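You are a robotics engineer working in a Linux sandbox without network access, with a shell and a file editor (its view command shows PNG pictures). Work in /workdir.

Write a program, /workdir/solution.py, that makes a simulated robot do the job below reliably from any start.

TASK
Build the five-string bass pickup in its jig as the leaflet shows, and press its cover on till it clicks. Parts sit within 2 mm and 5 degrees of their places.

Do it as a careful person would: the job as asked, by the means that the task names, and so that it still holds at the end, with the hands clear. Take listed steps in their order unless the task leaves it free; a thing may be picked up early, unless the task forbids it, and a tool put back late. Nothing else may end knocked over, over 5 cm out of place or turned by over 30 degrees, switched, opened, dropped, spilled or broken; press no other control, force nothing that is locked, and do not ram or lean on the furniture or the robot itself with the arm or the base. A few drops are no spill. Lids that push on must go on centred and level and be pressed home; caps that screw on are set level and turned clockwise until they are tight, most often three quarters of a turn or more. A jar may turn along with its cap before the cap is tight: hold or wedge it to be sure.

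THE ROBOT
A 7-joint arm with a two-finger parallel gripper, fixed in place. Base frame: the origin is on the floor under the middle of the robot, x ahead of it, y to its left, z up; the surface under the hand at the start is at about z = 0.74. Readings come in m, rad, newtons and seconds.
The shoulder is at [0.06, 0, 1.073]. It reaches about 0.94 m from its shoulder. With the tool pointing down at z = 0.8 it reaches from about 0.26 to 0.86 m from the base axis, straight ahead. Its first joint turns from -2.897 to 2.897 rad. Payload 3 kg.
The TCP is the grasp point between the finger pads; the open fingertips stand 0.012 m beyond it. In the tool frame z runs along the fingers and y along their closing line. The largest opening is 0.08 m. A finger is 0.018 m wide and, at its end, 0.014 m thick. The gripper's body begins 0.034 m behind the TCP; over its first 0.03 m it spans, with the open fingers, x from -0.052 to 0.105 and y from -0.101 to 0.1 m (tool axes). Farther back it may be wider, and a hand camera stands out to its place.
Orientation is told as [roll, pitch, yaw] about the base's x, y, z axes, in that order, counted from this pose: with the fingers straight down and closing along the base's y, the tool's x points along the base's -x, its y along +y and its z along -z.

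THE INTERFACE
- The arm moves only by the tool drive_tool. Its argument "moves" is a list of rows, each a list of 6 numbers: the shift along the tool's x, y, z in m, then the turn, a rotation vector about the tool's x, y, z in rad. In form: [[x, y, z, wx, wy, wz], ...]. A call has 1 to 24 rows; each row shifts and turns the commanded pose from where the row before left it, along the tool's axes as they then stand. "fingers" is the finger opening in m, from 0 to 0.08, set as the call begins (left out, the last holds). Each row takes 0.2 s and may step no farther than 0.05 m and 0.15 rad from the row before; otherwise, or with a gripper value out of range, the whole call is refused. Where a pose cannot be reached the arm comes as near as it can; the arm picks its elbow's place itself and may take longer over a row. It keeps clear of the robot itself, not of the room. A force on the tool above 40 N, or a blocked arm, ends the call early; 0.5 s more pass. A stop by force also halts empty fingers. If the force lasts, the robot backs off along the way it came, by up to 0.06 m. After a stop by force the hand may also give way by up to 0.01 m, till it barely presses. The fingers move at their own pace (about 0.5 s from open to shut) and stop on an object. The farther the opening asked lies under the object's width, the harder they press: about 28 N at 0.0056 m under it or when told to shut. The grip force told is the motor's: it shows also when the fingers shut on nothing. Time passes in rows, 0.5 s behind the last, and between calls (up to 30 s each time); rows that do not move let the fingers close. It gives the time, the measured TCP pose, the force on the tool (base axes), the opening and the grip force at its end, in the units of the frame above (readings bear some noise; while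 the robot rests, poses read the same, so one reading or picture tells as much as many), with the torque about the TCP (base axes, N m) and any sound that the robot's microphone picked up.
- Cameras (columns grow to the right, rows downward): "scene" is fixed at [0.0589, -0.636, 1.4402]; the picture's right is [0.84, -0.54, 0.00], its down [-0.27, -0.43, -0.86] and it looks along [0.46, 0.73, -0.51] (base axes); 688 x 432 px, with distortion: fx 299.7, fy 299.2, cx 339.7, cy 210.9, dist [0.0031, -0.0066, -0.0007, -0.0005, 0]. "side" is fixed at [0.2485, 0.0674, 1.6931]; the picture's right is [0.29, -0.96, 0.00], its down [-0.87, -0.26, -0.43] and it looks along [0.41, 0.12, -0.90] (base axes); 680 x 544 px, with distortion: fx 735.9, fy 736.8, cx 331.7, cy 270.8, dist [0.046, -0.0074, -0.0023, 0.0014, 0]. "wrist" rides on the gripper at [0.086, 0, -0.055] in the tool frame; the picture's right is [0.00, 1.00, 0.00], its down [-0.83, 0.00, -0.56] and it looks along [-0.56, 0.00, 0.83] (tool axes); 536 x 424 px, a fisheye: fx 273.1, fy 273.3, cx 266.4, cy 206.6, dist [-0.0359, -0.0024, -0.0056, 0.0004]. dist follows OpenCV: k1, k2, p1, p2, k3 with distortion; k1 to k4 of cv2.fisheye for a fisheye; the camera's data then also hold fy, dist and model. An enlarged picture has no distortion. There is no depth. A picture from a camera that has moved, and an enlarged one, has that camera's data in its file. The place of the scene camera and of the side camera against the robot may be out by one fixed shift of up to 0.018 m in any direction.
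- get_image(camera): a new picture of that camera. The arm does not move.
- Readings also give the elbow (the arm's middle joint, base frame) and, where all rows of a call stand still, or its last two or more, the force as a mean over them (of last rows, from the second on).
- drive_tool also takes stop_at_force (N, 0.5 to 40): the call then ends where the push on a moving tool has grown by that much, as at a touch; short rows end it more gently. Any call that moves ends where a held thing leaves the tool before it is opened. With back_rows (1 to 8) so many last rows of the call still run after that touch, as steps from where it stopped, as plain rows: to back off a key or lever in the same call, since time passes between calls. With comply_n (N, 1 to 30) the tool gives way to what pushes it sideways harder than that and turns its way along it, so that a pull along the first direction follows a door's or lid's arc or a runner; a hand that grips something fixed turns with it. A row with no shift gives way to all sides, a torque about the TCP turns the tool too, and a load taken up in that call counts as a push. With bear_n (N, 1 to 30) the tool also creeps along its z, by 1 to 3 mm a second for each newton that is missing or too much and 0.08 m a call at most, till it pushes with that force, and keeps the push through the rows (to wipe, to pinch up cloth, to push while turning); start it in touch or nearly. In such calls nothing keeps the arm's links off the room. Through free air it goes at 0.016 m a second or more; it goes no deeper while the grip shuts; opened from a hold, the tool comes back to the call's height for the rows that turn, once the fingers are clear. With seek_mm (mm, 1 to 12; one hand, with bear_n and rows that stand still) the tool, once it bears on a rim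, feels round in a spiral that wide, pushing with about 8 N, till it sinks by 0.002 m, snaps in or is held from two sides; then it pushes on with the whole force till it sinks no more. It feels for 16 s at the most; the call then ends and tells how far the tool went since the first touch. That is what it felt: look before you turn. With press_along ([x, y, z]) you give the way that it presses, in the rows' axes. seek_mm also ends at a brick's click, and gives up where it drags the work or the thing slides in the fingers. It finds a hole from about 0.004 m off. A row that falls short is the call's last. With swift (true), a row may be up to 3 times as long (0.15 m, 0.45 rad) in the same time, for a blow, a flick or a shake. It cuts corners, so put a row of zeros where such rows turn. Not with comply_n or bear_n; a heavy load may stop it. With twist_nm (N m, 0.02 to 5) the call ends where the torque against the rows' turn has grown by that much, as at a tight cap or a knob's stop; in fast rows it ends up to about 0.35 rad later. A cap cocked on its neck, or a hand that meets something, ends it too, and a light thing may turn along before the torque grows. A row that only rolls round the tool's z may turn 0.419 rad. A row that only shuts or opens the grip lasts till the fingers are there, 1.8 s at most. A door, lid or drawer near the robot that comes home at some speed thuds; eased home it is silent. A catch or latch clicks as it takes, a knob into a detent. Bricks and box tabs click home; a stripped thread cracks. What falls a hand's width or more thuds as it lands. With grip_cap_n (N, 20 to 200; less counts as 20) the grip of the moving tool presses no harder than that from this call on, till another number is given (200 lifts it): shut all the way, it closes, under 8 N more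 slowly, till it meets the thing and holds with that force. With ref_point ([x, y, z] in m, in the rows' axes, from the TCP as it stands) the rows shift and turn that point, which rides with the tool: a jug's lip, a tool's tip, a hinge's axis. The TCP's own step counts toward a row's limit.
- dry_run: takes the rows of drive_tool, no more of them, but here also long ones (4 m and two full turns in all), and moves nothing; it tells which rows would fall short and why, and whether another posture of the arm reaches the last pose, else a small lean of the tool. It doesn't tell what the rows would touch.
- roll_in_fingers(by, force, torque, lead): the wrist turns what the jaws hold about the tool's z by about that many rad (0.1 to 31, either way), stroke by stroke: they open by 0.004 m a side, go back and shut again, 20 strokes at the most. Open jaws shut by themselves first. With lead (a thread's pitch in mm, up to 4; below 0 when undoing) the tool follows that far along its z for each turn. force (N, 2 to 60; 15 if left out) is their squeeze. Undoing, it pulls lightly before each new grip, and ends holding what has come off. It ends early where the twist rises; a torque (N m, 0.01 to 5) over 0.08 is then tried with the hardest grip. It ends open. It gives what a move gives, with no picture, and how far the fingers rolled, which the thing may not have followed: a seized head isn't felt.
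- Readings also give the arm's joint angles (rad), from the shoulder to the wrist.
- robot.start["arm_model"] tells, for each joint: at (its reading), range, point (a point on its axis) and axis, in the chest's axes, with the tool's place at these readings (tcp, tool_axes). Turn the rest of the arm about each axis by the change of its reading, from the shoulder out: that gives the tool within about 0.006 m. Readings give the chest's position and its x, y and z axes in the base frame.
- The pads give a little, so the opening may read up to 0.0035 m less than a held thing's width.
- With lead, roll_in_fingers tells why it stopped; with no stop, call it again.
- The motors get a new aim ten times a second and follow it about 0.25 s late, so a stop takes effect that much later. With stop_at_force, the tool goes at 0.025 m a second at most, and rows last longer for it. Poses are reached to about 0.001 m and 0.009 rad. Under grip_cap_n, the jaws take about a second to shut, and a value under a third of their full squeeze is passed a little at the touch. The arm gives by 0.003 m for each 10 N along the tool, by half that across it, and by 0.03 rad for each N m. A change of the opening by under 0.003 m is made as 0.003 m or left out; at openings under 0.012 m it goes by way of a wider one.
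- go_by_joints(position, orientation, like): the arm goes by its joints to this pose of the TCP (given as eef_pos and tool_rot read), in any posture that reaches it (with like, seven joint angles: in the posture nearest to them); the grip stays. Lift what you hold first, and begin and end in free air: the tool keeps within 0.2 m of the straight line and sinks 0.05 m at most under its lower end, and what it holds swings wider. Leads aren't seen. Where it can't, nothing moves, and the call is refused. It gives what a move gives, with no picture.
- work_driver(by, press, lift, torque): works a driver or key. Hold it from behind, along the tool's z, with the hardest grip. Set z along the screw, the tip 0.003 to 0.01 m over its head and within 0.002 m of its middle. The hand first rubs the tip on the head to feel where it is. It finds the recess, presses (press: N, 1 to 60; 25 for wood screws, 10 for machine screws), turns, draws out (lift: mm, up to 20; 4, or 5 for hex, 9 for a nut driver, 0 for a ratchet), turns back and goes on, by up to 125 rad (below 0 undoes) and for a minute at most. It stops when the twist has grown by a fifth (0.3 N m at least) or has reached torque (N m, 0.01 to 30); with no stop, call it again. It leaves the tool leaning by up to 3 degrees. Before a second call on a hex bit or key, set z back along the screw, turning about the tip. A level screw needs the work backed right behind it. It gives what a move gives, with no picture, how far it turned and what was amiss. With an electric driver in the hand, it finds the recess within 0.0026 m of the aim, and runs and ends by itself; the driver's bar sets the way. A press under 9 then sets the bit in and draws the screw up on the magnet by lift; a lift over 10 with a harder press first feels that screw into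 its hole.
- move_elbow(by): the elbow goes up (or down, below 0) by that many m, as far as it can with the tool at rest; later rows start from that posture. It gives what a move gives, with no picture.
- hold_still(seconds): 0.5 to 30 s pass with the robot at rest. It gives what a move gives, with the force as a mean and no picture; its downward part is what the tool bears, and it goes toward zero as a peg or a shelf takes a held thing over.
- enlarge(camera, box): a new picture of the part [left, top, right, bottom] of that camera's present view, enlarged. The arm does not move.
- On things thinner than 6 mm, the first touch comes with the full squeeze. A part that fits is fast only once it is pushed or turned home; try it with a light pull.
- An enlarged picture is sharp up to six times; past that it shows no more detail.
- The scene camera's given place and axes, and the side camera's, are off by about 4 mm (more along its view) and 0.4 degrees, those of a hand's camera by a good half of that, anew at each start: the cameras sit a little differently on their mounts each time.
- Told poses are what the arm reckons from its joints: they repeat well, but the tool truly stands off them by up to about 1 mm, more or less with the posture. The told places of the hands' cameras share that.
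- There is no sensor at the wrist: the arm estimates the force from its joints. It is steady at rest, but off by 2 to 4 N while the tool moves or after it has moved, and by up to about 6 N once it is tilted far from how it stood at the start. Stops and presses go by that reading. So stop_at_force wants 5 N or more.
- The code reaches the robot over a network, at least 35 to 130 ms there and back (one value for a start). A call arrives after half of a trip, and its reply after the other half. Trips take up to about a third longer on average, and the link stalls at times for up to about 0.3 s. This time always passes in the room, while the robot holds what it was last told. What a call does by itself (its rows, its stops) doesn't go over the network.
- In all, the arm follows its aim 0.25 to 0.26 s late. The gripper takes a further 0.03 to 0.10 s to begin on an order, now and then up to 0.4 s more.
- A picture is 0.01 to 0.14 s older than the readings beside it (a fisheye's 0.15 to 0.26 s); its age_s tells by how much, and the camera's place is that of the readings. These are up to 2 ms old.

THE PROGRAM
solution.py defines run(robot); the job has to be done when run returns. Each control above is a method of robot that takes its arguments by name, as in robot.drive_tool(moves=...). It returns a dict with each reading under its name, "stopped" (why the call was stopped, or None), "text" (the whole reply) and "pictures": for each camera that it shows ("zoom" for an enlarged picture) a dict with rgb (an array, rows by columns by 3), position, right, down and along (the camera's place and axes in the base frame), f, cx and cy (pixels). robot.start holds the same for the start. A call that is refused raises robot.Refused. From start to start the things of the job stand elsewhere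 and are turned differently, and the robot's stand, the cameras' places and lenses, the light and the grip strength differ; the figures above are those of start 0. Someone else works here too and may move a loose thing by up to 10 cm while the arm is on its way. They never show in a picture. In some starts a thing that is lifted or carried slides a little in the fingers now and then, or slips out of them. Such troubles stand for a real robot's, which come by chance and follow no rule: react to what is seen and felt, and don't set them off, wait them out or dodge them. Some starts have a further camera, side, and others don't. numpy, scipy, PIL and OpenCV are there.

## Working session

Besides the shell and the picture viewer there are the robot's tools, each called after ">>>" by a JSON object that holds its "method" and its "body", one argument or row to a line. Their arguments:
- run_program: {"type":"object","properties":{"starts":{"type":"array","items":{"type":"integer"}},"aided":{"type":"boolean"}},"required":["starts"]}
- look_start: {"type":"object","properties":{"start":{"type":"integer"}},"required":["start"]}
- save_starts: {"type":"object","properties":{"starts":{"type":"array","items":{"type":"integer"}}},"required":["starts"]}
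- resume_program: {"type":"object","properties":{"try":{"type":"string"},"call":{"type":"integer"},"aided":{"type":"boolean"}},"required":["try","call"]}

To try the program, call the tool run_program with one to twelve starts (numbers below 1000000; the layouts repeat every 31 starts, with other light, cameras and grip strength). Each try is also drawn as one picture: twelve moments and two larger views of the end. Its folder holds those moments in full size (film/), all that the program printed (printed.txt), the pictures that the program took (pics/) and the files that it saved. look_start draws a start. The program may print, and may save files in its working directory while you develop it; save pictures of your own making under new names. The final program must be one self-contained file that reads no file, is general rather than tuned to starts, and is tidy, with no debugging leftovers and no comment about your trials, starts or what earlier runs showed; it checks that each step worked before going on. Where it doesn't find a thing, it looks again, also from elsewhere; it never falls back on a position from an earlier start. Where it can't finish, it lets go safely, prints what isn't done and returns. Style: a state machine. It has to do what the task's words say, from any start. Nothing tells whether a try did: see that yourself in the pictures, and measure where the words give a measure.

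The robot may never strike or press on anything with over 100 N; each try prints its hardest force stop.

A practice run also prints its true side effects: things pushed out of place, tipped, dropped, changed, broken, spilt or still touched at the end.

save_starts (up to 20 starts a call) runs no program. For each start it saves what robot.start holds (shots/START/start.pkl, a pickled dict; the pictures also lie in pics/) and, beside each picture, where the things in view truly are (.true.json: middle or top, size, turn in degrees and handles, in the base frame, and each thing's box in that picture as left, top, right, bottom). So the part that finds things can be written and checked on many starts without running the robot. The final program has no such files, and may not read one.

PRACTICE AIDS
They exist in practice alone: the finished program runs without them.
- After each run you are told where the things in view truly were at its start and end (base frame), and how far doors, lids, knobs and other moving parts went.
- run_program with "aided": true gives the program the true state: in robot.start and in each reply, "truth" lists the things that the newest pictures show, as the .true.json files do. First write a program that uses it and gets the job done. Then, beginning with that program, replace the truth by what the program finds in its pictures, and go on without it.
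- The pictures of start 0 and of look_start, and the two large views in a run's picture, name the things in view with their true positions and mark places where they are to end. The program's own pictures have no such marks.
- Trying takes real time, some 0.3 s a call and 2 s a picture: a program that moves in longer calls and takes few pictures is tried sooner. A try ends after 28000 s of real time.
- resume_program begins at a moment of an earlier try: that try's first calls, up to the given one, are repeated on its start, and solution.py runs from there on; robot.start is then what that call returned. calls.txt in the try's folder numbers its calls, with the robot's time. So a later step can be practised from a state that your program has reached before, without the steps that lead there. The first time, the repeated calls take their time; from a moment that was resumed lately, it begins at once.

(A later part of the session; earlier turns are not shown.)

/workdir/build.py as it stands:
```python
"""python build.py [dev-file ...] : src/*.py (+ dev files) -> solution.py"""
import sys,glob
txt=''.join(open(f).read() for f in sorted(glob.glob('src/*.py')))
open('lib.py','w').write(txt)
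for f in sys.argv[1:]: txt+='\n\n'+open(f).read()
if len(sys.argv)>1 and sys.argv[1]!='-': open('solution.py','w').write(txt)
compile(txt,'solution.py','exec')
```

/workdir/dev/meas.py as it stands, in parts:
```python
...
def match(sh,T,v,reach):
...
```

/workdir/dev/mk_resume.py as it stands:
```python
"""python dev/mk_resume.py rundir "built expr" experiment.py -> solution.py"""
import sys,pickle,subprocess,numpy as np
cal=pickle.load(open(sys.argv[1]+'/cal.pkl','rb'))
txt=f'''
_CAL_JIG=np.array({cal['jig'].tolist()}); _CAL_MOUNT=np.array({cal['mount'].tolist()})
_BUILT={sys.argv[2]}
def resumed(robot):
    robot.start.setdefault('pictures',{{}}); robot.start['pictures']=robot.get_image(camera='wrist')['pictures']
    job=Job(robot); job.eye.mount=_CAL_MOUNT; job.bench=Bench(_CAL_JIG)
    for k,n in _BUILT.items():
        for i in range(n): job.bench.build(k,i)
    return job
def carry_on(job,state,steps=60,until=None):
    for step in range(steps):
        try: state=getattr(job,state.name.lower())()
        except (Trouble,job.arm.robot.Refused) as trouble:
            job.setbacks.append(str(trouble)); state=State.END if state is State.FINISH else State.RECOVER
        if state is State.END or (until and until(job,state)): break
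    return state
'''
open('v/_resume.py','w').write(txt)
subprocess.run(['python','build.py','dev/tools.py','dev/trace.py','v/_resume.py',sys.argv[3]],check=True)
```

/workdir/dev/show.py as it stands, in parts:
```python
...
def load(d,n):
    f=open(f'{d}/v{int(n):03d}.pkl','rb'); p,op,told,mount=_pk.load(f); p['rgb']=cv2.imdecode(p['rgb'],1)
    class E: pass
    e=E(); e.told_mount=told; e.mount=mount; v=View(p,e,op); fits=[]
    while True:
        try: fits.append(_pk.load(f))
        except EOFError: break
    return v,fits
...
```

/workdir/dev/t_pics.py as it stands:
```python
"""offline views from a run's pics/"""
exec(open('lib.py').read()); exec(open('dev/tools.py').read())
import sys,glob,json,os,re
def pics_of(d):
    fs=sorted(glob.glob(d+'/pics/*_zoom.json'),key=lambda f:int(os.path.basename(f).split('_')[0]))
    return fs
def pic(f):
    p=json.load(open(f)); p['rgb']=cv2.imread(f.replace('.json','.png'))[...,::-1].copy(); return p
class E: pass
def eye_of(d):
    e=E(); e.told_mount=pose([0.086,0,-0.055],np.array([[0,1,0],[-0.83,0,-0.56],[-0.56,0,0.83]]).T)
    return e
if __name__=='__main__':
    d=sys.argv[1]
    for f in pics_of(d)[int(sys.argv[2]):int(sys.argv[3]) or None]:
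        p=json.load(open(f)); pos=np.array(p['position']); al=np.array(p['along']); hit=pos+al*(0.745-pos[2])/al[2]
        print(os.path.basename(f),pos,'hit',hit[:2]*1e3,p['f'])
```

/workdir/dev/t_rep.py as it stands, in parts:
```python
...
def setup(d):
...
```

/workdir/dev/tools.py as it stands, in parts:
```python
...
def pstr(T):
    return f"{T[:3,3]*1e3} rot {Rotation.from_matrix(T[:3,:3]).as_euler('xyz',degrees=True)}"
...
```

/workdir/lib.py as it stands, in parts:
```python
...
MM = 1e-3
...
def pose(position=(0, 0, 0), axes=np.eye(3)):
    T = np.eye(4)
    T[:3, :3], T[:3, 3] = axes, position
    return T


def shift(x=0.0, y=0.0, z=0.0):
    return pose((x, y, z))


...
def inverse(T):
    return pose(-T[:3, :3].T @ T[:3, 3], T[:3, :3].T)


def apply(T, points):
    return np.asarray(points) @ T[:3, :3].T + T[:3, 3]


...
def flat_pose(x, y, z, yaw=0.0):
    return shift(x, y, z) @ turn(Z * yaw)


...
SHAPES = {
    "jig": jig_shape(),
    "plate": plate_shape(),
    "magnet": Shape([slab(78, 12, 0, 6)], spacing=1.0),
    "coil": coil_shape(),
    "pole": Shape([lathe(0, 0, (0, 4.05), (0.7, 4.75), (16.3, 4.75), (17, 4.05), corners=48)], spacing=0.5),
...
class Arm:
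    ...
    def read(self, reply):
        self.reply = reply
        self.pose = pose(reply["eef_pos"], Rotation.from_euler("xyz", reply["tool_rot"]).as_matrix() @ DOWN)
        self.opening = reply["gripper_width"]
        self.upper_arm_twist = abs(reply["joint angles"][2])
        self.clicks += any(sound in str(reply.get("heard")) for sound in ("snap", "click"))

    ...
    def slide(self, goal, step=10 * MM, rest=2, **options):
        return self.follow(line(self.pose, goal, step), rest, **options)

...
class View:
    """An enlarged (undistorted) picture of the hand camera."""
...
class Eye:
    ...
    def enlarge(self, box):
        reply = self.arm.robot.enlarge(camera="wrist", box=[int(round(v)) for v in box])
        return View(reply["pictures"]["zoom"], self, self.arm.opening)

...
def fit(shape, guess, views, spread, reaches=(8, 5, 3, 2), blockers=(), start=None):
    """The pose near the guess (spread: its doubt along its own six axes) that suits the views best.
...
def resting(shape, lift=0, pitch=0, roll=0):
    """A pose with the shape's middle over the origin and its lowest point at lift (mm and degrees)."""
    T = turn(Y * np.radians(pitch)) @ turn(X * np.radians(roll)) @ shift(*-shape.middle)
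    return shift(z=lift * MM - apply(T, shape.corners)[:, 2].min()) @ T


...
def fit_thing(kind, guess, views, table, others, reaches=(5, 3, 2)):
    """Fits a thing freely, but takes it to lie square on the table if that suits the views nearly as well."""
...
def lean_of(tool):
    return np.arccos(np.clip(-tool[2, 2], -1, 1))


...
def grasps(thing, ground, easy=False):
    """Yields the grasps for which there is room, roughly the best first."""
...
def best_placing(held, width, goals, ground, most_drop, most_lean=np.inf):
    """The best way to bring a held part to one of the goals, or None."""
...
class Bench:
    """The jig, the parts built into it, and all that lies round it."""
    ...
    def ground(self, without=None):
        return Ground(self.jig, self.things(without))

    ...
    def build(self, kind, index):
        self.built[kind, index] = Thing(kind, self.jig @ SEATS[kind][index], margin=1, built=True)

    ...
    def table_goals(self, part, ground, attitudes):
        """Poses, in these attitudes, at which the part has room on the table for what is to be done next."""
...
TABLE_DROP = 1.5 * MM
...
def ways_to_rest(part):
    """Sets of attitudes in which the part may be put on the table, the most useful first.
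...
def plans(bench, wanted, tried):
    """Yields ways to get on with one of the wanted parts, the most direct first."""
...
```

View /workdir/v/a.png

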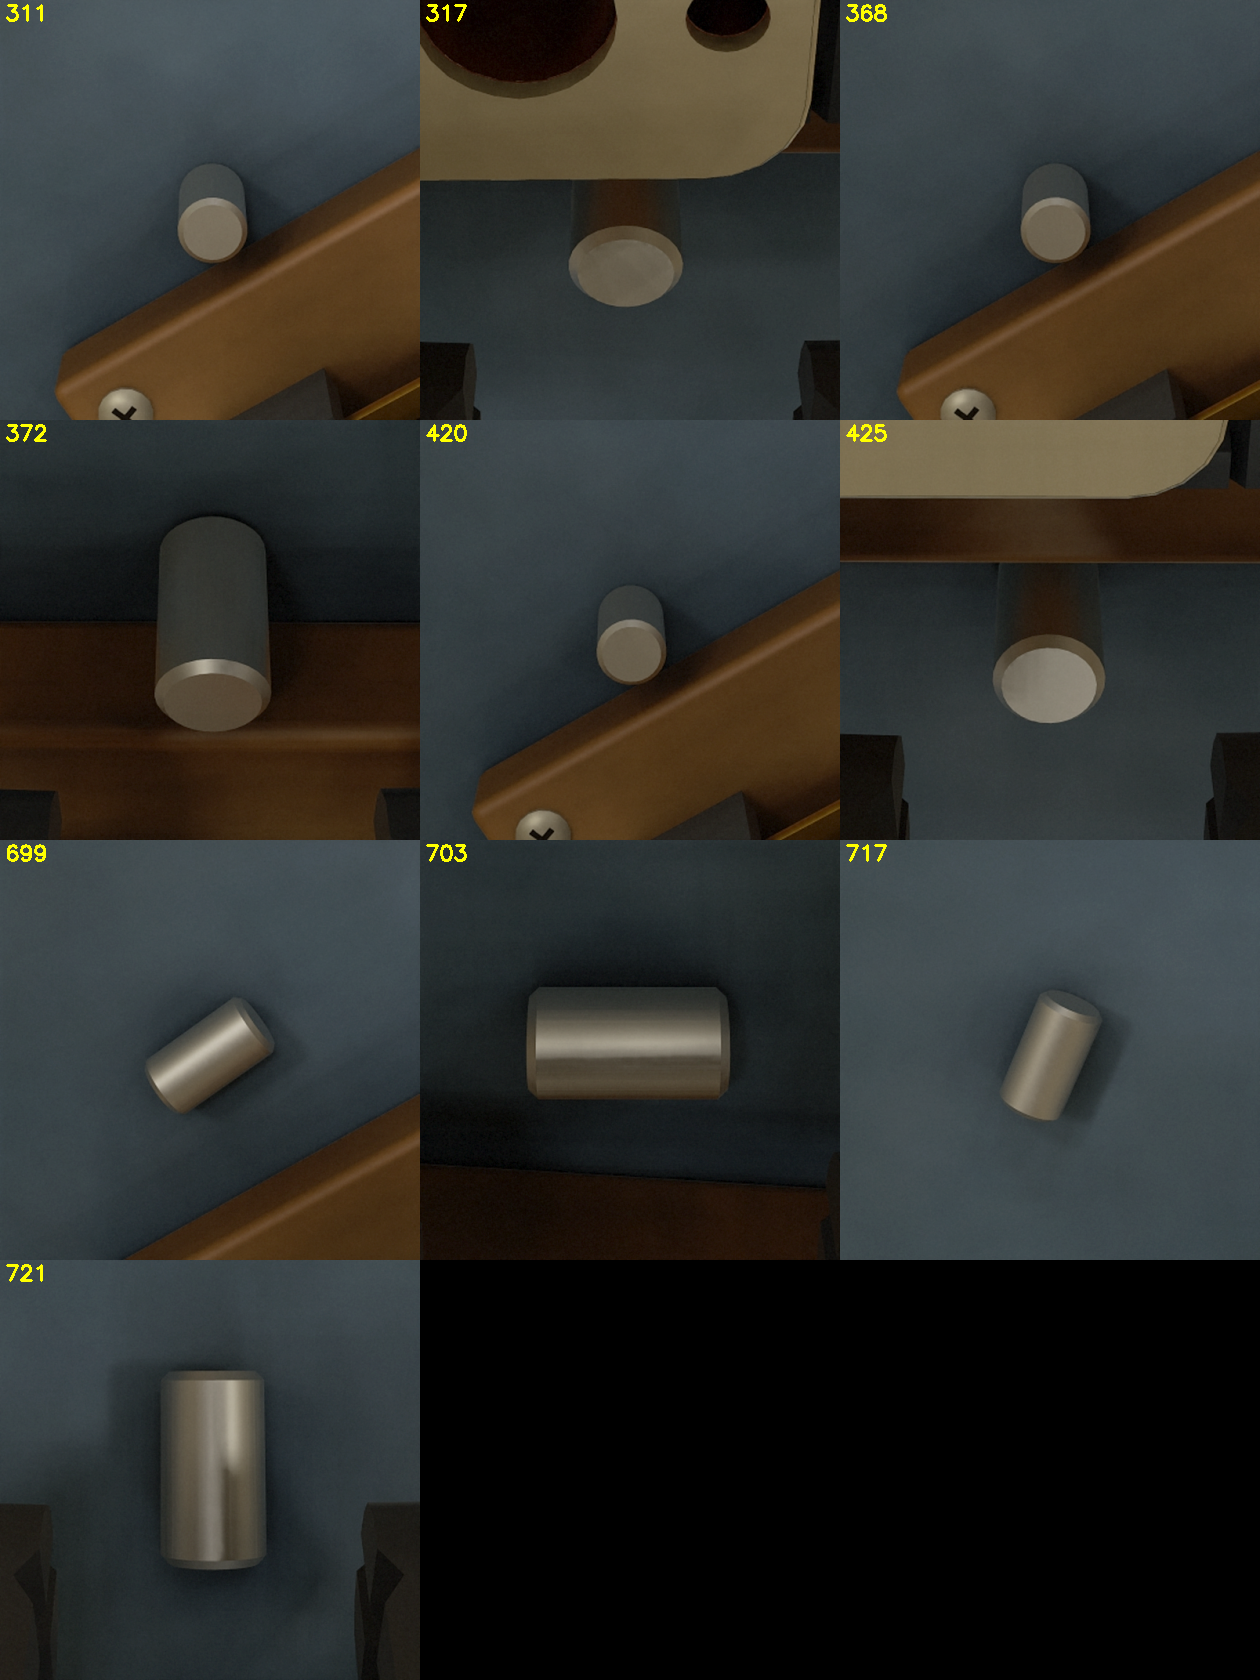

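```bash
cd /workdir && cat dev/t_rep.py; awk '$1>=222 && $1<=236' runs/056_start339/calls.txt | awk '{printf "%s:%s:%s ", $1,$2,substr($4,1,1)}'; echo; awk '$2>1040 && $2<1190' runs/056_start339/calls.txt | awk '{printf "%s:%s:%s ", $1,$2,substr($4,1,1)}' | fold -w 200; ls runs/056_start339/pics | sed -n '1,8p'; ls runs/056_start339/pics | awk -F_ '$1>=695 && $1<=735' | tr '\n' ' '
```

```text
exec(open('dev/t_pics.py').read().split("if __name__")[0])
def setup(d):
    import pickle
    fs=pics_of(d); w=json.load(open(d+'/pics/000_wrist.json'))
    e=E(); e.told_mount=pose([0.086,0,-0.055],np.array([[0,1,0],[-0.8267,0,-0.5626],[-0.5626,0,0.8267]]).T); e.mount=e.told_mount
    foc=[json.load(open(f))['f'] for f in fs]
    i=0
    while abs(foc[i+1]-foc[0])<1: i+=1
    rough=jig_in(View(pic(fs[i]),e,0.08))
    j=i+1
    while not abs(foc[j]-foc[j+1])<0.2: j+=1
    jig=calibrate(e,rough,[View(pic(f),e,0.08) for f in fs[i+1:j]])
    sf=foc[j]; groups=[]; cur=[]
    for f,x in zip(fs,foc):
        if abs(x-sf)<0.2: cur.append(f)
        else:
            if len(cur)>5: groups.append(cur)
            cur=[]
    if len(cur)>5: groups.append(cur)
    return e,jig,groups
if __name__=='__main__':
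    d=sys.argv[1]; e,jig,groups=setup(d); print(pstr(jig),len(groups),[(os.path.basename(g[0]),len(g)) for g in groups])
    for k in sys.argv[2:]:
        g=groups[int(k)]; views=[View(pic(f),e,0.08) for f in g]
        b=Bench(jig)
        if int(k)<0:
            for kind,n in dict(plate=1,magnet=2,coil=2,pole=9).items():
                for i in range(n): b.build(kind,i)
        b.take_stock(views,0.4,0.3)
        print('survey',k)
        for t in b.stands+b.leaflet+b.loose: print('   ',t.kind,t.middle*1e3,f'{t.agreement:.2f}',t.on_table,'toppled' if is_toppled(t) else '')
222:378.3:d 223:379.7:d 224:379.7:e 225:381.3:d 226:382.8:d 227:384.4:d 228:384.4:e 229:388.6:d 230:389.9:d 231:391.3:d 232:394.8:d 233:396.1:d 234:396.2:e 235:398.1:d 236:398.2:e 
648:1040.2:d 649:1041.9:d 650:1042.0:e 651:1047.5:d 652:1048.9:d 653:1050.2:d 654:1051.8:d 655:1053.5:d 656:1055.2:d 657:1060.6:d 658:1062.1:d 659:1063.2:d 660:1064.9:d 661:1066.3:d 662:1068.8:d 663:1
070.2:d 664:1070.2:e 665:1073.7:d 666:1078.4:d 667:1080.2:d 668:1080.2:e 669:1081.4:d 670:1085.6:d 671:1086.9:d 672:1087.8:d 673:1088.9:d 674:1090.3:d 675:1091.7:d 676:1096.8:d 677:1098.1:d 678:1098.2
:e 679:1100.1:d 680:1100.2:e 681:1102.1:d 682:1102.2:e 683:1104.1:d 684:1104.2:e 685:1106.1:d 686:1106.2:e 687:1107.9:d 688:1107.9:e 689:1109.9:d 690:1109.9:e 691:1111.9:d 692:1111.9:e 693:1113.9:d 69
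4:1113.9:e 695:1115.9:d 696:1115.9:e 697:1117.7:d 698:1117.7:e 699:1119.7:d 700:1119.7:e 701:1121.7:d 702:1121.7:e 703:1123.7:d 704:1123.7:e 705:1125.7:d 706:1125.7:e 707:1127.2:d 708:1129.7:d 709:113
1.0:d 710:1131.0:e 711:1132.4:d 712:1136.6:d 713:1137.9:d 714:1138.0:e 715:1153.1:d 716:1154.5:d 717:1158.8:d 718:1160.1:d 719:1160.2:e 720:1162.6:d 721:1162.7:e 722:1164.6:d 723:1164.7:e 724:1166.6:d
 725:1166.7:e 726:1168.6:d 727:1168.6:e 728:1170.6:d 729:1170.6:e 730:1172.6:d 731:1172.6:e 732:1174.6:d 733:1174.6:e 734:1176.6:d 735:1176.6:e 736:1178.6:d 737:1178.6:e 738:1180.6:d 739:1180.6:e 740:
1182.6:d 741:1182.6:e 742:1184.4:d 743:1184.4:e 744:1186.4:d 745:1186.4:e 746:1188.4:d 747:1188.4:e 000_scene.json
000_scene.png
000_side.json
000_side.png
000_wrist.json
000_wrist.png
002_zoom.json
002_zoom.png
699_zoom.json 699_zoom.png 703_zoom.json 703_zoom.png 717_zoom.json 717_zoom.png 721_zoom.json 721_zoom.png 732_zoom.json 732_zoom.png 734_zoom.json 734_zoom.png 
```

```bash
cd /workdir && python - <<'E'
exec(open('dev/t_rep.py').read().split("if __name__=='__main__':\n    d=sys.argv[1]; e,jig")[0])
import pickle
d='runs/056_start339'
e,jig,groups=setup(d); print(pstr(jig)); pickle.dump(dict(jig=jig,told=e.told_mount,mount=e.mount),open(d+'/cal.pkl','wb'))
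for n in (262,317,372,425,703,721):
    v=View(pic(f'{d}/pics/{n}_zoom.json'),e,0.024); print(n,v.tool[:3,3]*1e3,'x',v.tool[:3,0],'y',v.tool[:3,1],'z',v.tool[:3,2])
E
python - <<'E'
import json
p=json.load(open('/workdir/runs/056_start339/pics/721_zoom.json')); print(p)
E
cat runs/056_start339/printed.txt; ls runs/056_start339/film
```

```text
[140.67 647.74 740.09] rot [ 0.    0.   -0.03]
262 [181.76 590.99 780.17] x [-0.01 -1.   -0.01] y [-1.    0.01 -0.  ] z [ 0.    0.01 -1.  ]
317 [182.21 590.76 780.87] x [ 0.  1. -0.] y [ 1. -0.  0.] z [ 0. -0. -1.]
372 [181.11 589.53 780.63] x [ 0.   -0.99 -0.14] y [-1. -0. -0.] z [ 0.    0.14 -0.99]
425 [182.17 589.32 780.21] x [-0.    0.99  0.14] y [1. 0. 0.] z [ 0.    0.14 -0.99]
703 [182.39 578.33 773.21] x [ 0.09 -1.    0.  ] y [-1.   -0.09 -0.  ] z [ 0. -0. -1.]
721 [203.53 462.18 769.15] x [0.62 0.35 0.71] y [ 0.49 -0.87 -0.  ] z [ 0.61  0.35 -0.71]
{'position': [0.223, 0.4727, 0.8688], 'right': [0.4945, -0.8692, -0.0049], 'down': [-0.8547, -0.4851, -0.1847], 'along': [0.1582, 0.0955, -0.9828], 'f': 1674.1, 'cx': 250.6, 'cy': -162.1, 'age_s': 0.23}
Not done: 1 x pole not fitted, 1 x cover not fitted, the cover has not clicked
Last trouble: the pole is not where it was seen
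00_0s.png
01_49s.png
02_162s.png
03_263s.png
04_410s.png
05_645s.png
06_980s.png
07_1215s.png
08_1514s.png
09_1874s.png
10_2559s.png
11_2872s.png
```

```bash
cd /workdir && cp solution.py v/solution_055.py && cat > solution.py <<'E'
def poles(r):
    return [(t.get('middle')) for t in r.get('truth',[]) if 'pole' in t.get('name',str(t)) and 'holder' not in t.get('name','') and t['middle'][2]<0.776]
def run(robot):
    print(robot.start['text'][:900])
    for i in range(3):
        r=robot.get_image(camera='scene'); print(poles(r))
        r=robot.enlarge(camera='wrist',box=[186,150,346,310]); print(poles(r))
        robot.hold_still(seconds=0.5)
E
```

```text
(no output)
```

>>> {"method": "resume_program", "body": {
  "try": "runs/056_start339",
  "call": 672,
  "aided": true
}}

```text
start 339: the program crashed; ended at 1088 s after 1 calls; force stops 0; side effects: none; picture: runs/057_start339/film.png
truly, at the start (base frame, m): brass baseplate middle [0.255, 0.555, 0.756], turned -90.0 degrees; bar magnet middle [-0.144, 0.595, 0.752], turned 118.0 degrees; pickup coil middle [0.112, 0.773, 0.746], turned 102.0 degrees; bar magnet middle [0.164, 0.521, 0.743], turned 108.0 degrees; pickup coil middle [-0.186, 0.74, 0.746], turned -119.0 degrees; steel pole middle [0.109, 0.519, 0.748], turned 156.0 degrees; steel pole middle [0.159, 0.724, 0.748], turned 66.0 degrees; steel pole middle [0.212, 0.783, 0.748], turned -15.0 degrees; steel pole middle [0.181, 0.591, 0.748], turned 67.0 degrees; steel pole middle [0.19, 0.737, 0.748], turned -73.0 degrees; steel pole middle [0.023, 0.669, 0.748], turned -107.0 degrees; steel pole middle [-0.028, 0.569, 0.748], turned 163.0 degrees; steel pole middle [0.294, 0.701, 0.748], turned 164.0 degrees; steel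 pole middle [0.22, 0.712, 0.748], turned -137.0 degrees; steel pole middle [0.11, 0.558, 0.748], turned -136.0 degrees; pickup cover middle [0.48, 0.682, 0.75], turned 71.0 degrees
truly, at the end (base frame, m): brass baseplate middle [0.141, 0.648, 0.77], turned 0.0 degrees; bar magnet middle [0.141, 0.636, 0.767], turned 180.0 degrees; pickup coil middle [0.141, 0.659, 0.776], turned 180.0 degrees; bar magnet middle [0.141, 0.659, 0.767], turned 180.0 degrees; pickup coil middle [0.141, 0.636, 0.776], turned -180.0 degrees; steel pole middle [0.106, 0.636, 0.778], turned 155.0 degrees; steel pole middle [0.106, 0.659, 0.778], turned 60.0 degrees; steel pole middle [0.124, 0.636, 0.778], turned 0.0 degrees; steel pole middle [0.403, 0.492, 0.745], turned -18.0 degrees; steel pole middle [0.141, 0.659, 0.778], turned -44.0 degrees; steel pole middle [0.176, 0.659, 0.778], turned -91.0 degrees; steel pole middle [0.158, 0.636, 0.778], turned 147.0 degrees; steel pole middle [0.141, 0.636, 0.778], turned 178.0 degrees; steel pole middle [0.159, 0.659, 0.778], turned -91.0 degrees; steel pole middle [0.123, 0.659, 0.778], turned -123.0 degrees; pickup cover middle [0.48, 0.682, 0.75], turned 71.0 degrees
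clock: 1087.8
eef_pos: [0.204, 0.4614, 0.7624]
tool_rot: [0.005, 0.789, -2.613]
wrist_force: [0.0, -0.3, -1.2]
ft_torque: [0.22, 0.12, 0.29]
gripper_width: 0.0
finger_force: 24.3
joint angles: [1.374, 0.48, -0.009, 2.393, -2.039, 0.634, -0.344]
elbow: [0.1038, 0.215, 1.315]
joints allow a turn about the tool's z of: [2.443, -4.538]
chest position: [-0.0001, 0.0001, 1.0731]
chest axes: [[1.0, 0.0, -0.0001], [0.0, 1.0, 0.0], [0.0001, 0.0, 1.0]]
stopped in row 3: the held thing left the tool; the commanded pose is now the measured one
Traceback (most recent call last):
  File "solution.py", line 6, in run
    r=robot.get_image(camera='scene'); print(poles(r))
                                             ~~~~~^^^
  File "solution.py", line 2, in poles
    return [(t.get('middle')) for t in r.get('truth',[]) if 'pole' in t.get('name',str(t)) and 'holder' not in t.get('name','') and t['middle'][2]<0.776]
                                                                                                                                    ~^^^^^^^^^^
KeyError: 'middle'
```

```bash
cd /workdir && cat > solution.py <<'E'
def run(robot):
    t=robot.start['text'].split('\n')
    print('\n'.join(l for l in t if not l.startswith(('chest','joint','elbow'))))
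    robot.enlarge(camera='wrist',box=[186,150,346,310])
    robot.get_image(camera='side')
E
```

```text
(no output)
```

>>> {"method": "resume_program", "body": {
  "try": "runs/056_start339",
  "call": 229
}}

```text
start 339: the program ran to its end; ended at 389 s after 2 calls; force stops 0; side effects: none; picture: runs/058_start339/film.png
truly, at the start (base frame, m): brass baseplate middle [0.255, 0.555, 0.756], turned -90.0 degrees; bar magnet middle [-0.144, 0.595, 0.752], turned 118.0 degrees; pickup coil middle [0.112, 0.773, 0.746], turned 102.0 degrees; bar magnet middle [0.164, 0.521, 0.743], turned 108.0 degrees; pickup coil middle [-0.186, 0.74, 0.746], turned -119.0 degrees; steel pole middle [0.109, 0.519, 0.748], turned 156.0 degrees; steel pole middle [0.159, 0.724, 0.748], turned 66.0 degrees; steel pole middle [0.212, 0.783, 0.748], turned -15.0 degrees; steel pole middle [0.181, 0.591, 0.748], turned 67.0 degrees; steel pole middle [0.19, 0.737, 0.748], turned -73.0 degrees; steel pole middle [0.023, 0.669, 0.748], turned -107.0 degrees; steel pole middle [-0.028, 0.569, 0.748], turned 163.0 degrees; steel pole middle [0.294, 0.701, 0.748], turned 164.0 degrees; steel pole middle [0.22, 0.712, 0.748], turned -137.0 degrees; steel pole middle [0.11, 0.558, 0.748], turned -136.0 degrees; pickup cover middle [0.48, 0.682, 0.75], turned 71.0 degrees
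truly, at the end (base frame, m): brass baseplate middle [0.141, 0.648, 0.77], turned 0.0 degrees; bar magnet middle [0.141, 0.636, 0.767], turned 180.0 degrees; pickup coil middle [0.141, 0.659, 0.776], turned 180.0 degrees; pickup coil middle [0.141, 0.636, 0.776], turned -180.0 degrees; steel pole middle [0.109, 0.519, 0.748], turned 156.0 degrees; steel pole middle [0.159, 0.724, 0.748], turned 66.0 degrees; steel pole middle [0.212, 0.783, 0.748], turned -15.0 degrees; steel pole middle [0.181, 0.591, 0.748], turned 67.0 degrees; steel pole middle [0.19, 0.737, 0.748], turned -73.0 degrees; steel pole middle [0.023, 0.669, 0.748], turned -107.0 degrees; steel pole middle [-0.028, 0.569, 0.748], turned 163.0 degrees; steel pole middle [0.294, 0.701, 0.748], turned 164.0 degrees; steel pole middle [0.22, 0.712, 0.748], turned -137.0 degrees; steel pole middle [0.11, 0.558, 0.748], turned -136.0 degrees; pickup cover middle [0.48, 0.682, 0.75], turned 71.0 degrees; pole holder middle [0.33, 0.623, 0.746], turned 0.0 degrees
clock: 388.6
eef_pos: [0.1818, 0.5914, 0.766]
tool_rot: [0.001, 0.002, 1.573]
wrist_force: [-0.5, -0.2, 2.2]
ft_torque: [0.13, -0.25, 0.07]
gripper_width: 0.0232
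finger_force: 0.0
stopped in row 18: the force on the tool changed by as much as was asked; the commanded pose now lies on the row's line, as far along as the tool got
```

>>> {"method": "resume_program", "body": {
  "try": "runs/056_start339",
  "call": 386
}}

```text
start 339: the program ran to its end; ended at 636 s after 2 calls; force stops 0; side effects: pole piece is still touched; picture: runs/059_start339/film.png
truly, at the start (base frame, m): brass baseplate middle [0.255, 0.555, 0.756], turned -90.0 degrees; bar magnet middle [-0.144, 0.595, 0.752], turned 118.0 degrees; pickup coil middle [0.112, 0.773, 0.746], turned 102.0 degrees; bar magnet middle [0.164, 0.521, 0.743], turned 108.0 degrees; pickup coil middle [-0.186, 0.74, 0.746], turned -119.0 degrees; steel pole middle [0.109, 0.519, 0.748], turned 156.0 degrees; steel pole middle [0.159, 0.724, 0.748], turned 66.0 degrees; steel pole middle [0.212, 0.783, 0.748], turned -15.0 degrees; steel pole middle [0.181, 0.591, 0.748], turned 67.0 degrees; steel pole middle [0.19, 0.737, 0.748], turned -73.0 degrees; steel pole middle [0.023, 0.669, 0.748], turned -107.0 degrees; steel pole middle [-0.028, 0.569, 0.748], turned 163.0 degrees; steel pole middle [0.294, 0.701, 0.748], turned 164.0 degrees; steel pole middle [0.22, 0.712, 0.748], turned -137.0 degrees; steel pole middle [0.11, 0.558, 0.748], turned -136.0 degrees; pickup cover middle [0.48, 0.682, 0.75], turned 71.0 degrees
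truly, at the end (base frame, m): brass baseplate middle [0.141, 0.648, 0.77], turned 0.0 degrees; bar magnet middle [0.141, 0.636, 0.767], turned 180.0 degrees; pickup coil middle [0.141, 0.659, 0.776], turned 180.0 degrees; bar magnet middle [0.141, 0.66, 0.767], turned -180.0 degrees; pickup coil middle [0.141, 0.636, 0.776], turned -180.0 degrees; steel pole middle [0.109, 0.519, 0.748], turned 156.0 degrees; steel pole middle [0.159, 0.724, 0.748], turned 66.0 degrees; steel pole middle [0.212, 0.783, 0.748], turned -15.0 degrees; steel pole middle [0.182, 0.59, 0.806], turned 67.0 degrees; steel pole middle [0.19, 0.737, 0.748], turned -73.0 degrees; steel pole middle [0.023, 0.669, 0.748], turned -107.0 degrees; steel pole middle [-0.028, 0.569, 0.748], turned 163.0 degrees; steel pole middle [0.294, 0.701, 0.748], turned 164.0 degrees; steel pole middle [0.22, 0.712, 0.748], turned -137.0 degrees; steel pole middle [0.11, 0.558, 0.748], turned -136.0 degrees; pickup cover middle [0.48, 0.682, 0.75], turned 71.0 degrees
clock: 635.5
eef_pos: [0.1818, 0.5876, 0.8203]
tool_rot: [0.001, 0.136, -1.574]
wrist_force: [-1.0, 1.0, 0.0]
mean force: [-1.19, 0.61, -0.07]
ft_torque: [0.04, -0.14, -0.18]
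gripper_width: 0.0078
finger_force: 30.9
```

```bash
cd /workdir && cat > v/exp.py <<'E'
CAP=28
def run(robot):
    job=resumed(robot); arm=job.arm
    print(arm.pose[:3,3],arm.opening)
    arm.read(robot.drive_tool(moves=[[0]*6]*3,fingers=0.0,grip_cap_n=CAP)); print(arm.opening,arm.reply['finger_force'],arm.pose[:3,3])
    robot.enlarge(camera='wrist',box=[226,250,306,330])
    for i in range(3):
        arm.read(robot.hold_still(seconds=1)); print(arm.opening,arm.reply['finger_force'])
    try:
        arm.slide(shift(z=15*MM)@arm.pose,4*MM,rest=0); print('lifted',arm.opening)
        arm.slide(shift(z=45*MM)@arm.pose,20*MM); print('lifted',arm.opening)
    except Trouble as t: print(t)
    robot.hold_still(seconds=15)
E
python dev/mk_resume.py runs/056_start339 "dict(plate=1,magnet=2,coil=2,pole=9)" v/exp.py
```

```text
(no output)
```

>>> {"method": "resume_program", "body": {
  "try": "runs/056_start339",
  "call": 670
}}

```text
start 339: the program ran to its end; ended at 1078 s after 9 calls; force stops 5, the hardest at 48 N; side effects: none; picture: runs/060_start339/film.png
truly, at the start (base frame, m): brass baseplate middle [0.255, 0.555, 0.756], turned -90.0 degrees; bar magnet middle [-0.144, 0.595, 0.752], turned 118.0 degrees; pickup coil middle [0.112, 0.773, 0.746], turned 102.0 degrees; bar magnet middle [0.164, 0.521, 0.743], turned 108.0 degrees; pickup coil middle [-0.186, 0.74, 0.746], turned -119.0 degrees; steel pole middle [0.109, 0.519, 0.748], turned 156.0 degrees; steel pole middle [0.159, 0.724, 0.748], turned 66.0 degrees; steel pole middle [0.212, 0.783, 0.748], turned -15.0 degrees; steel pole middle [0.181, 0.591, 0.748], turned 67.0 degrees; steel pole middle [0.19, 0.737, 0.748], turned -73.0 degrees; steel pole middle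 [0.023, 0.669, 0.748], turned -107.0 degrees; steel pole middle [-0.028, 0.569, 0.748], turned 163.0 degrees; steel pole middle [0.294, 0.701, 0.748], turned 164.0 degrees; steel pole middle [0.22, 0.712, 0.748], turned -137.0 degrees; steel pole middle [0.11, 0.558, 0.748], turned -136.0 degrees; pickup cover middle [0.48, 0.682, 0.75], turned 71.0 degrees
truly, at the end (base frame, m): brass baseplate middle [0.141, 0.648, 0.77], turned 0.0 degrees; bar magnet middle [0.141, 0.636, 0.767], turned 180.0 degrees; pickup coil middle [0.141, 0.659, 0.776], turned 180.0 degrees; bar magnet middle [0.141, 0.66, 0.767], turned -180.0 degrees; pickup coil middle [0.141, 0.636, 0.776], turned -180.0 degrees; steel pole middle [0.109, 0.519, 0.748], turned 156.0 degrees; steel pole middle [0.159, 0.724, 0.748], turned 66.0 degrees; steel pole middle [0.212, 0.783, 0.748], turned -15.0 degrees; steel pole middle [0.128, 0.809, 0.745], turned -7.0 degrees; steel pole middle [0.19, 0.737, 0.748], turned -73.0 degrees; steel pole middle [0.023, 0.669, 0.748], turned -107.0 degrees; steel pole middle [-0.028, 0.569, 0.748], turned 163.0 degrees; steel pole middle [0.313, 0.699, 0.748], turned 174.0 degrees; steel pole middle [0.22, 0.712, 0.748], turned -137.0 degrees; steel pole middle [0.11, 0.558, 0.748], turned -136.0 degrees; pickup cover middle [0.48, 0.682, 0.75], turned 71.0 degrees
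[0.5  0.54 0.8 ] 0.0238
0.0 24.3 [0.5  0.54 0.8 ]
0.0 24.3
0.0 24.3
0.0 24.2
lifted 0.0
lifted 0.0
```

```bash
cd /workdir && cp v/solution_055.py solution.py && python - <<'E'
import glob,re,collections
tot=collections.Counter()
for f in sorted(glob.glob('runs/*/log.txt')):
    L=open(f).read().split('\n')
    for i,l in enumerate(L):
        m=re.match(r'\s+PICK State\.(\w+) pole \[(.*?)\]',l)
        if not m: continue
        held=L[i+1].strip(); j=i+2; out=[]; n=0
        while j<len(L) and n<2:
            if L[j].startswith('== '):
                if not L[j].startswith(('== pick','== insert','== set_down')): break
                out.append(L[j].split()[1])
            if 'TROUBLE' in L[j]: out.append(L[j].strip()[8:50])
            if 'fingers 0.0' in L[j]: out.append(L[j].strip()[11:])
            j+=1
        z=float(m.group(2).split()[2])
        tr=[o for o in out if o[0].isalpha() and o not in('pick','insert','set_down')]
        tot[(m.group(1),z<746.5,tuple(tr))]+=1
        if z<746.5: print(f.split('/')[1],held[:70],out)
for k,v in sorted(tot.items()): print(v,k)
E
```

```text
027_start199 held [8.5  0.   7.85] rot [180. -90.   0.] open 24 ['pick', ' -> 8.3 z 752.5 grip 24.6', 'set_down', 'stopped in row 4: the held thing left the ']
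027_start199 held [-8.5   0.    7.85] rot [ -0. -90.   0.] open 24 ['pick', ' -> 8.3 z 752.1 grip 27.2', 'set_down']
027_start199 held [-2.08  0.   10.55] rot [-180.  -45. -180.] open 24 ['pick', ' -> 8.3 z 755.6 grip 24.9', 'set_down']
032_start237 held [ 9.94  0.   22.57] rot [  0. -45. 180.] open 24 ['pick', ' -> 8.1 z 755.0 grip 28.4', 'set_down']
1227 ('INSERT', False, ())
1 ('INSERT', False, ('stopped in row 1: the force on the tool pa',))
2 ('INSERT', False, ('stopped in row 3: the held thing left the ',))
2 ('INSERT', False, ('stopped in row 4: the held thing left the ',))
2 ('INSERT', False, ('the pole did not go into its seat',))
5 ('INSERT', False, ('the pole has been moved',))
1 ('SET_DOWN', False, ())
3 ('SET_DOWN', True, ())
1 ('SET_DOWN', True, ('stopped in row 4: the held thing left the ',))
```

```bash
cd /workdir && python - <<'E'
exec(open('dev/t_rep.py').read().split("if __name__=='__main__':\n    d=sys.argv[1]; e,jig")[0])
d='runs/056_start339'
e,jig,groups=setup(d)
v=View(pic(f'{d}/pics/721_zoom.json'),e,0.024); v0=View(pic(f'{d}/pics/717_zoom.json'),e,0.08)
best=None
for dx in range(-6,7,2):
  for dy in range(-6,7,2):
    g=flat_pose(0.215+dx*MM,0.467+dy*MM,jig[2,3],np.arctan2(.35,.61))@resting(SHAPES['pole'],pitch=90)
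    t=fit_thing('pole',g,[v0],jig[2,3],[],(20,10,5,2))
    if best is None or t.agreement>best.agreement: best=t
print(best.middle*1e3,best.agreement,best.on_table)
T,q=fit(SHAPES['pole'],best.T,[v],[2*MM,2*MM,2*MM,.03,.03,.001],(30,10,4,2)); print(apply(T,SHAPES['pole'].middle)*1e3,q)
tool=v.tool.copy(); tool[2,3]=0.7545
print('middle in tool',apply(inverse(tool),best.middle)*1e3)
b=Bench(jig)
for kind,n in dict(plate=1,magnet=2,coil=2,pole=9).items():
    for i in range(n): b.build(kind,i)
best.close_views=[v0]; b.loose=[best]
p=next(plans(b,[best],[]))
print(p.state,p.then,'middle in tool',apply(p.way.held,SHAPES['pole'].middle)*1e3,p.way.tool[:3,3]*1e3,p.way.cost)
g=b.ground(without=best)
for att in ways_to_rest(best):
    goals=b.table_goals(best,g,att); print(len(goals))
    n=0
    for gr in grasps(best,g):
        pl=best_placing(gr.held,gr.width,goals,g,TABLE_DROP)
        if pl: print('   ',apply(gr.held,SHAPES['pole'].middle)*1e3,round(gr.cost,2),round(pl.cost,2),round(np.degrees(lean_of(gr.tool))),round(np.degrees(lean_of(pl.tool)))); n+=1
        if n>7: break
E
```

```text
[216.21 468.68 744.84] 0.7297165066280206 True
[215.97 468.4  744.88] 0.707272504010971
middle in tool [ 3.27  0.67 16.89]
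State.PICK State.SET_DOWN middle in tool [ 3.93 -0.   16.56] [203.64 461.48 753.77] 8.488541937585715
48
    [ 3.93 -0.   16.56] 6.79 1.7 45 32
    [ 2.73  0.   17.76] 7.09 1.7 45 32
48
    [ 4.45  0.   16.02] 6.28 1.7 41 32
    [ 4.45 -0.   16.02] 6.32 1.7 41 32
    [-0.32 -0.   12.32] 6.56 1.49 45 28
    [-2.44 -0.   10.19] 6.68 1.49 45 28
    [ 1.81 -0.   14.44] 6.67 1.49 45 28
    [ 1.07  0.   15.34] 6.46 1.84 41 32
    [ 1.07  0.   15.34] 6.5 1.84 41 32
    [ 3.93 -0.   16.56] 6.79 1.49 45 28
20
    [-0.   -0.    7.85] 1.2 0.03 0 0
    [0.   0.   7.85] 1.17 0.03 0 0
    [-3.   -0.    7.85] 1.32 0.03 0 0
    [3.   0.   7.85] 1.29 0.02 0 0
    [ 3.   -0.    7.85] 1.32 0.02 0 0
    [-3.    0.    7.85] 1.29 0.03 0 0
    [-6.   -0.    7.85] 1.44 0.03 0 0
    [6.   0.   7.85] 1.41 0.02 0 0
```

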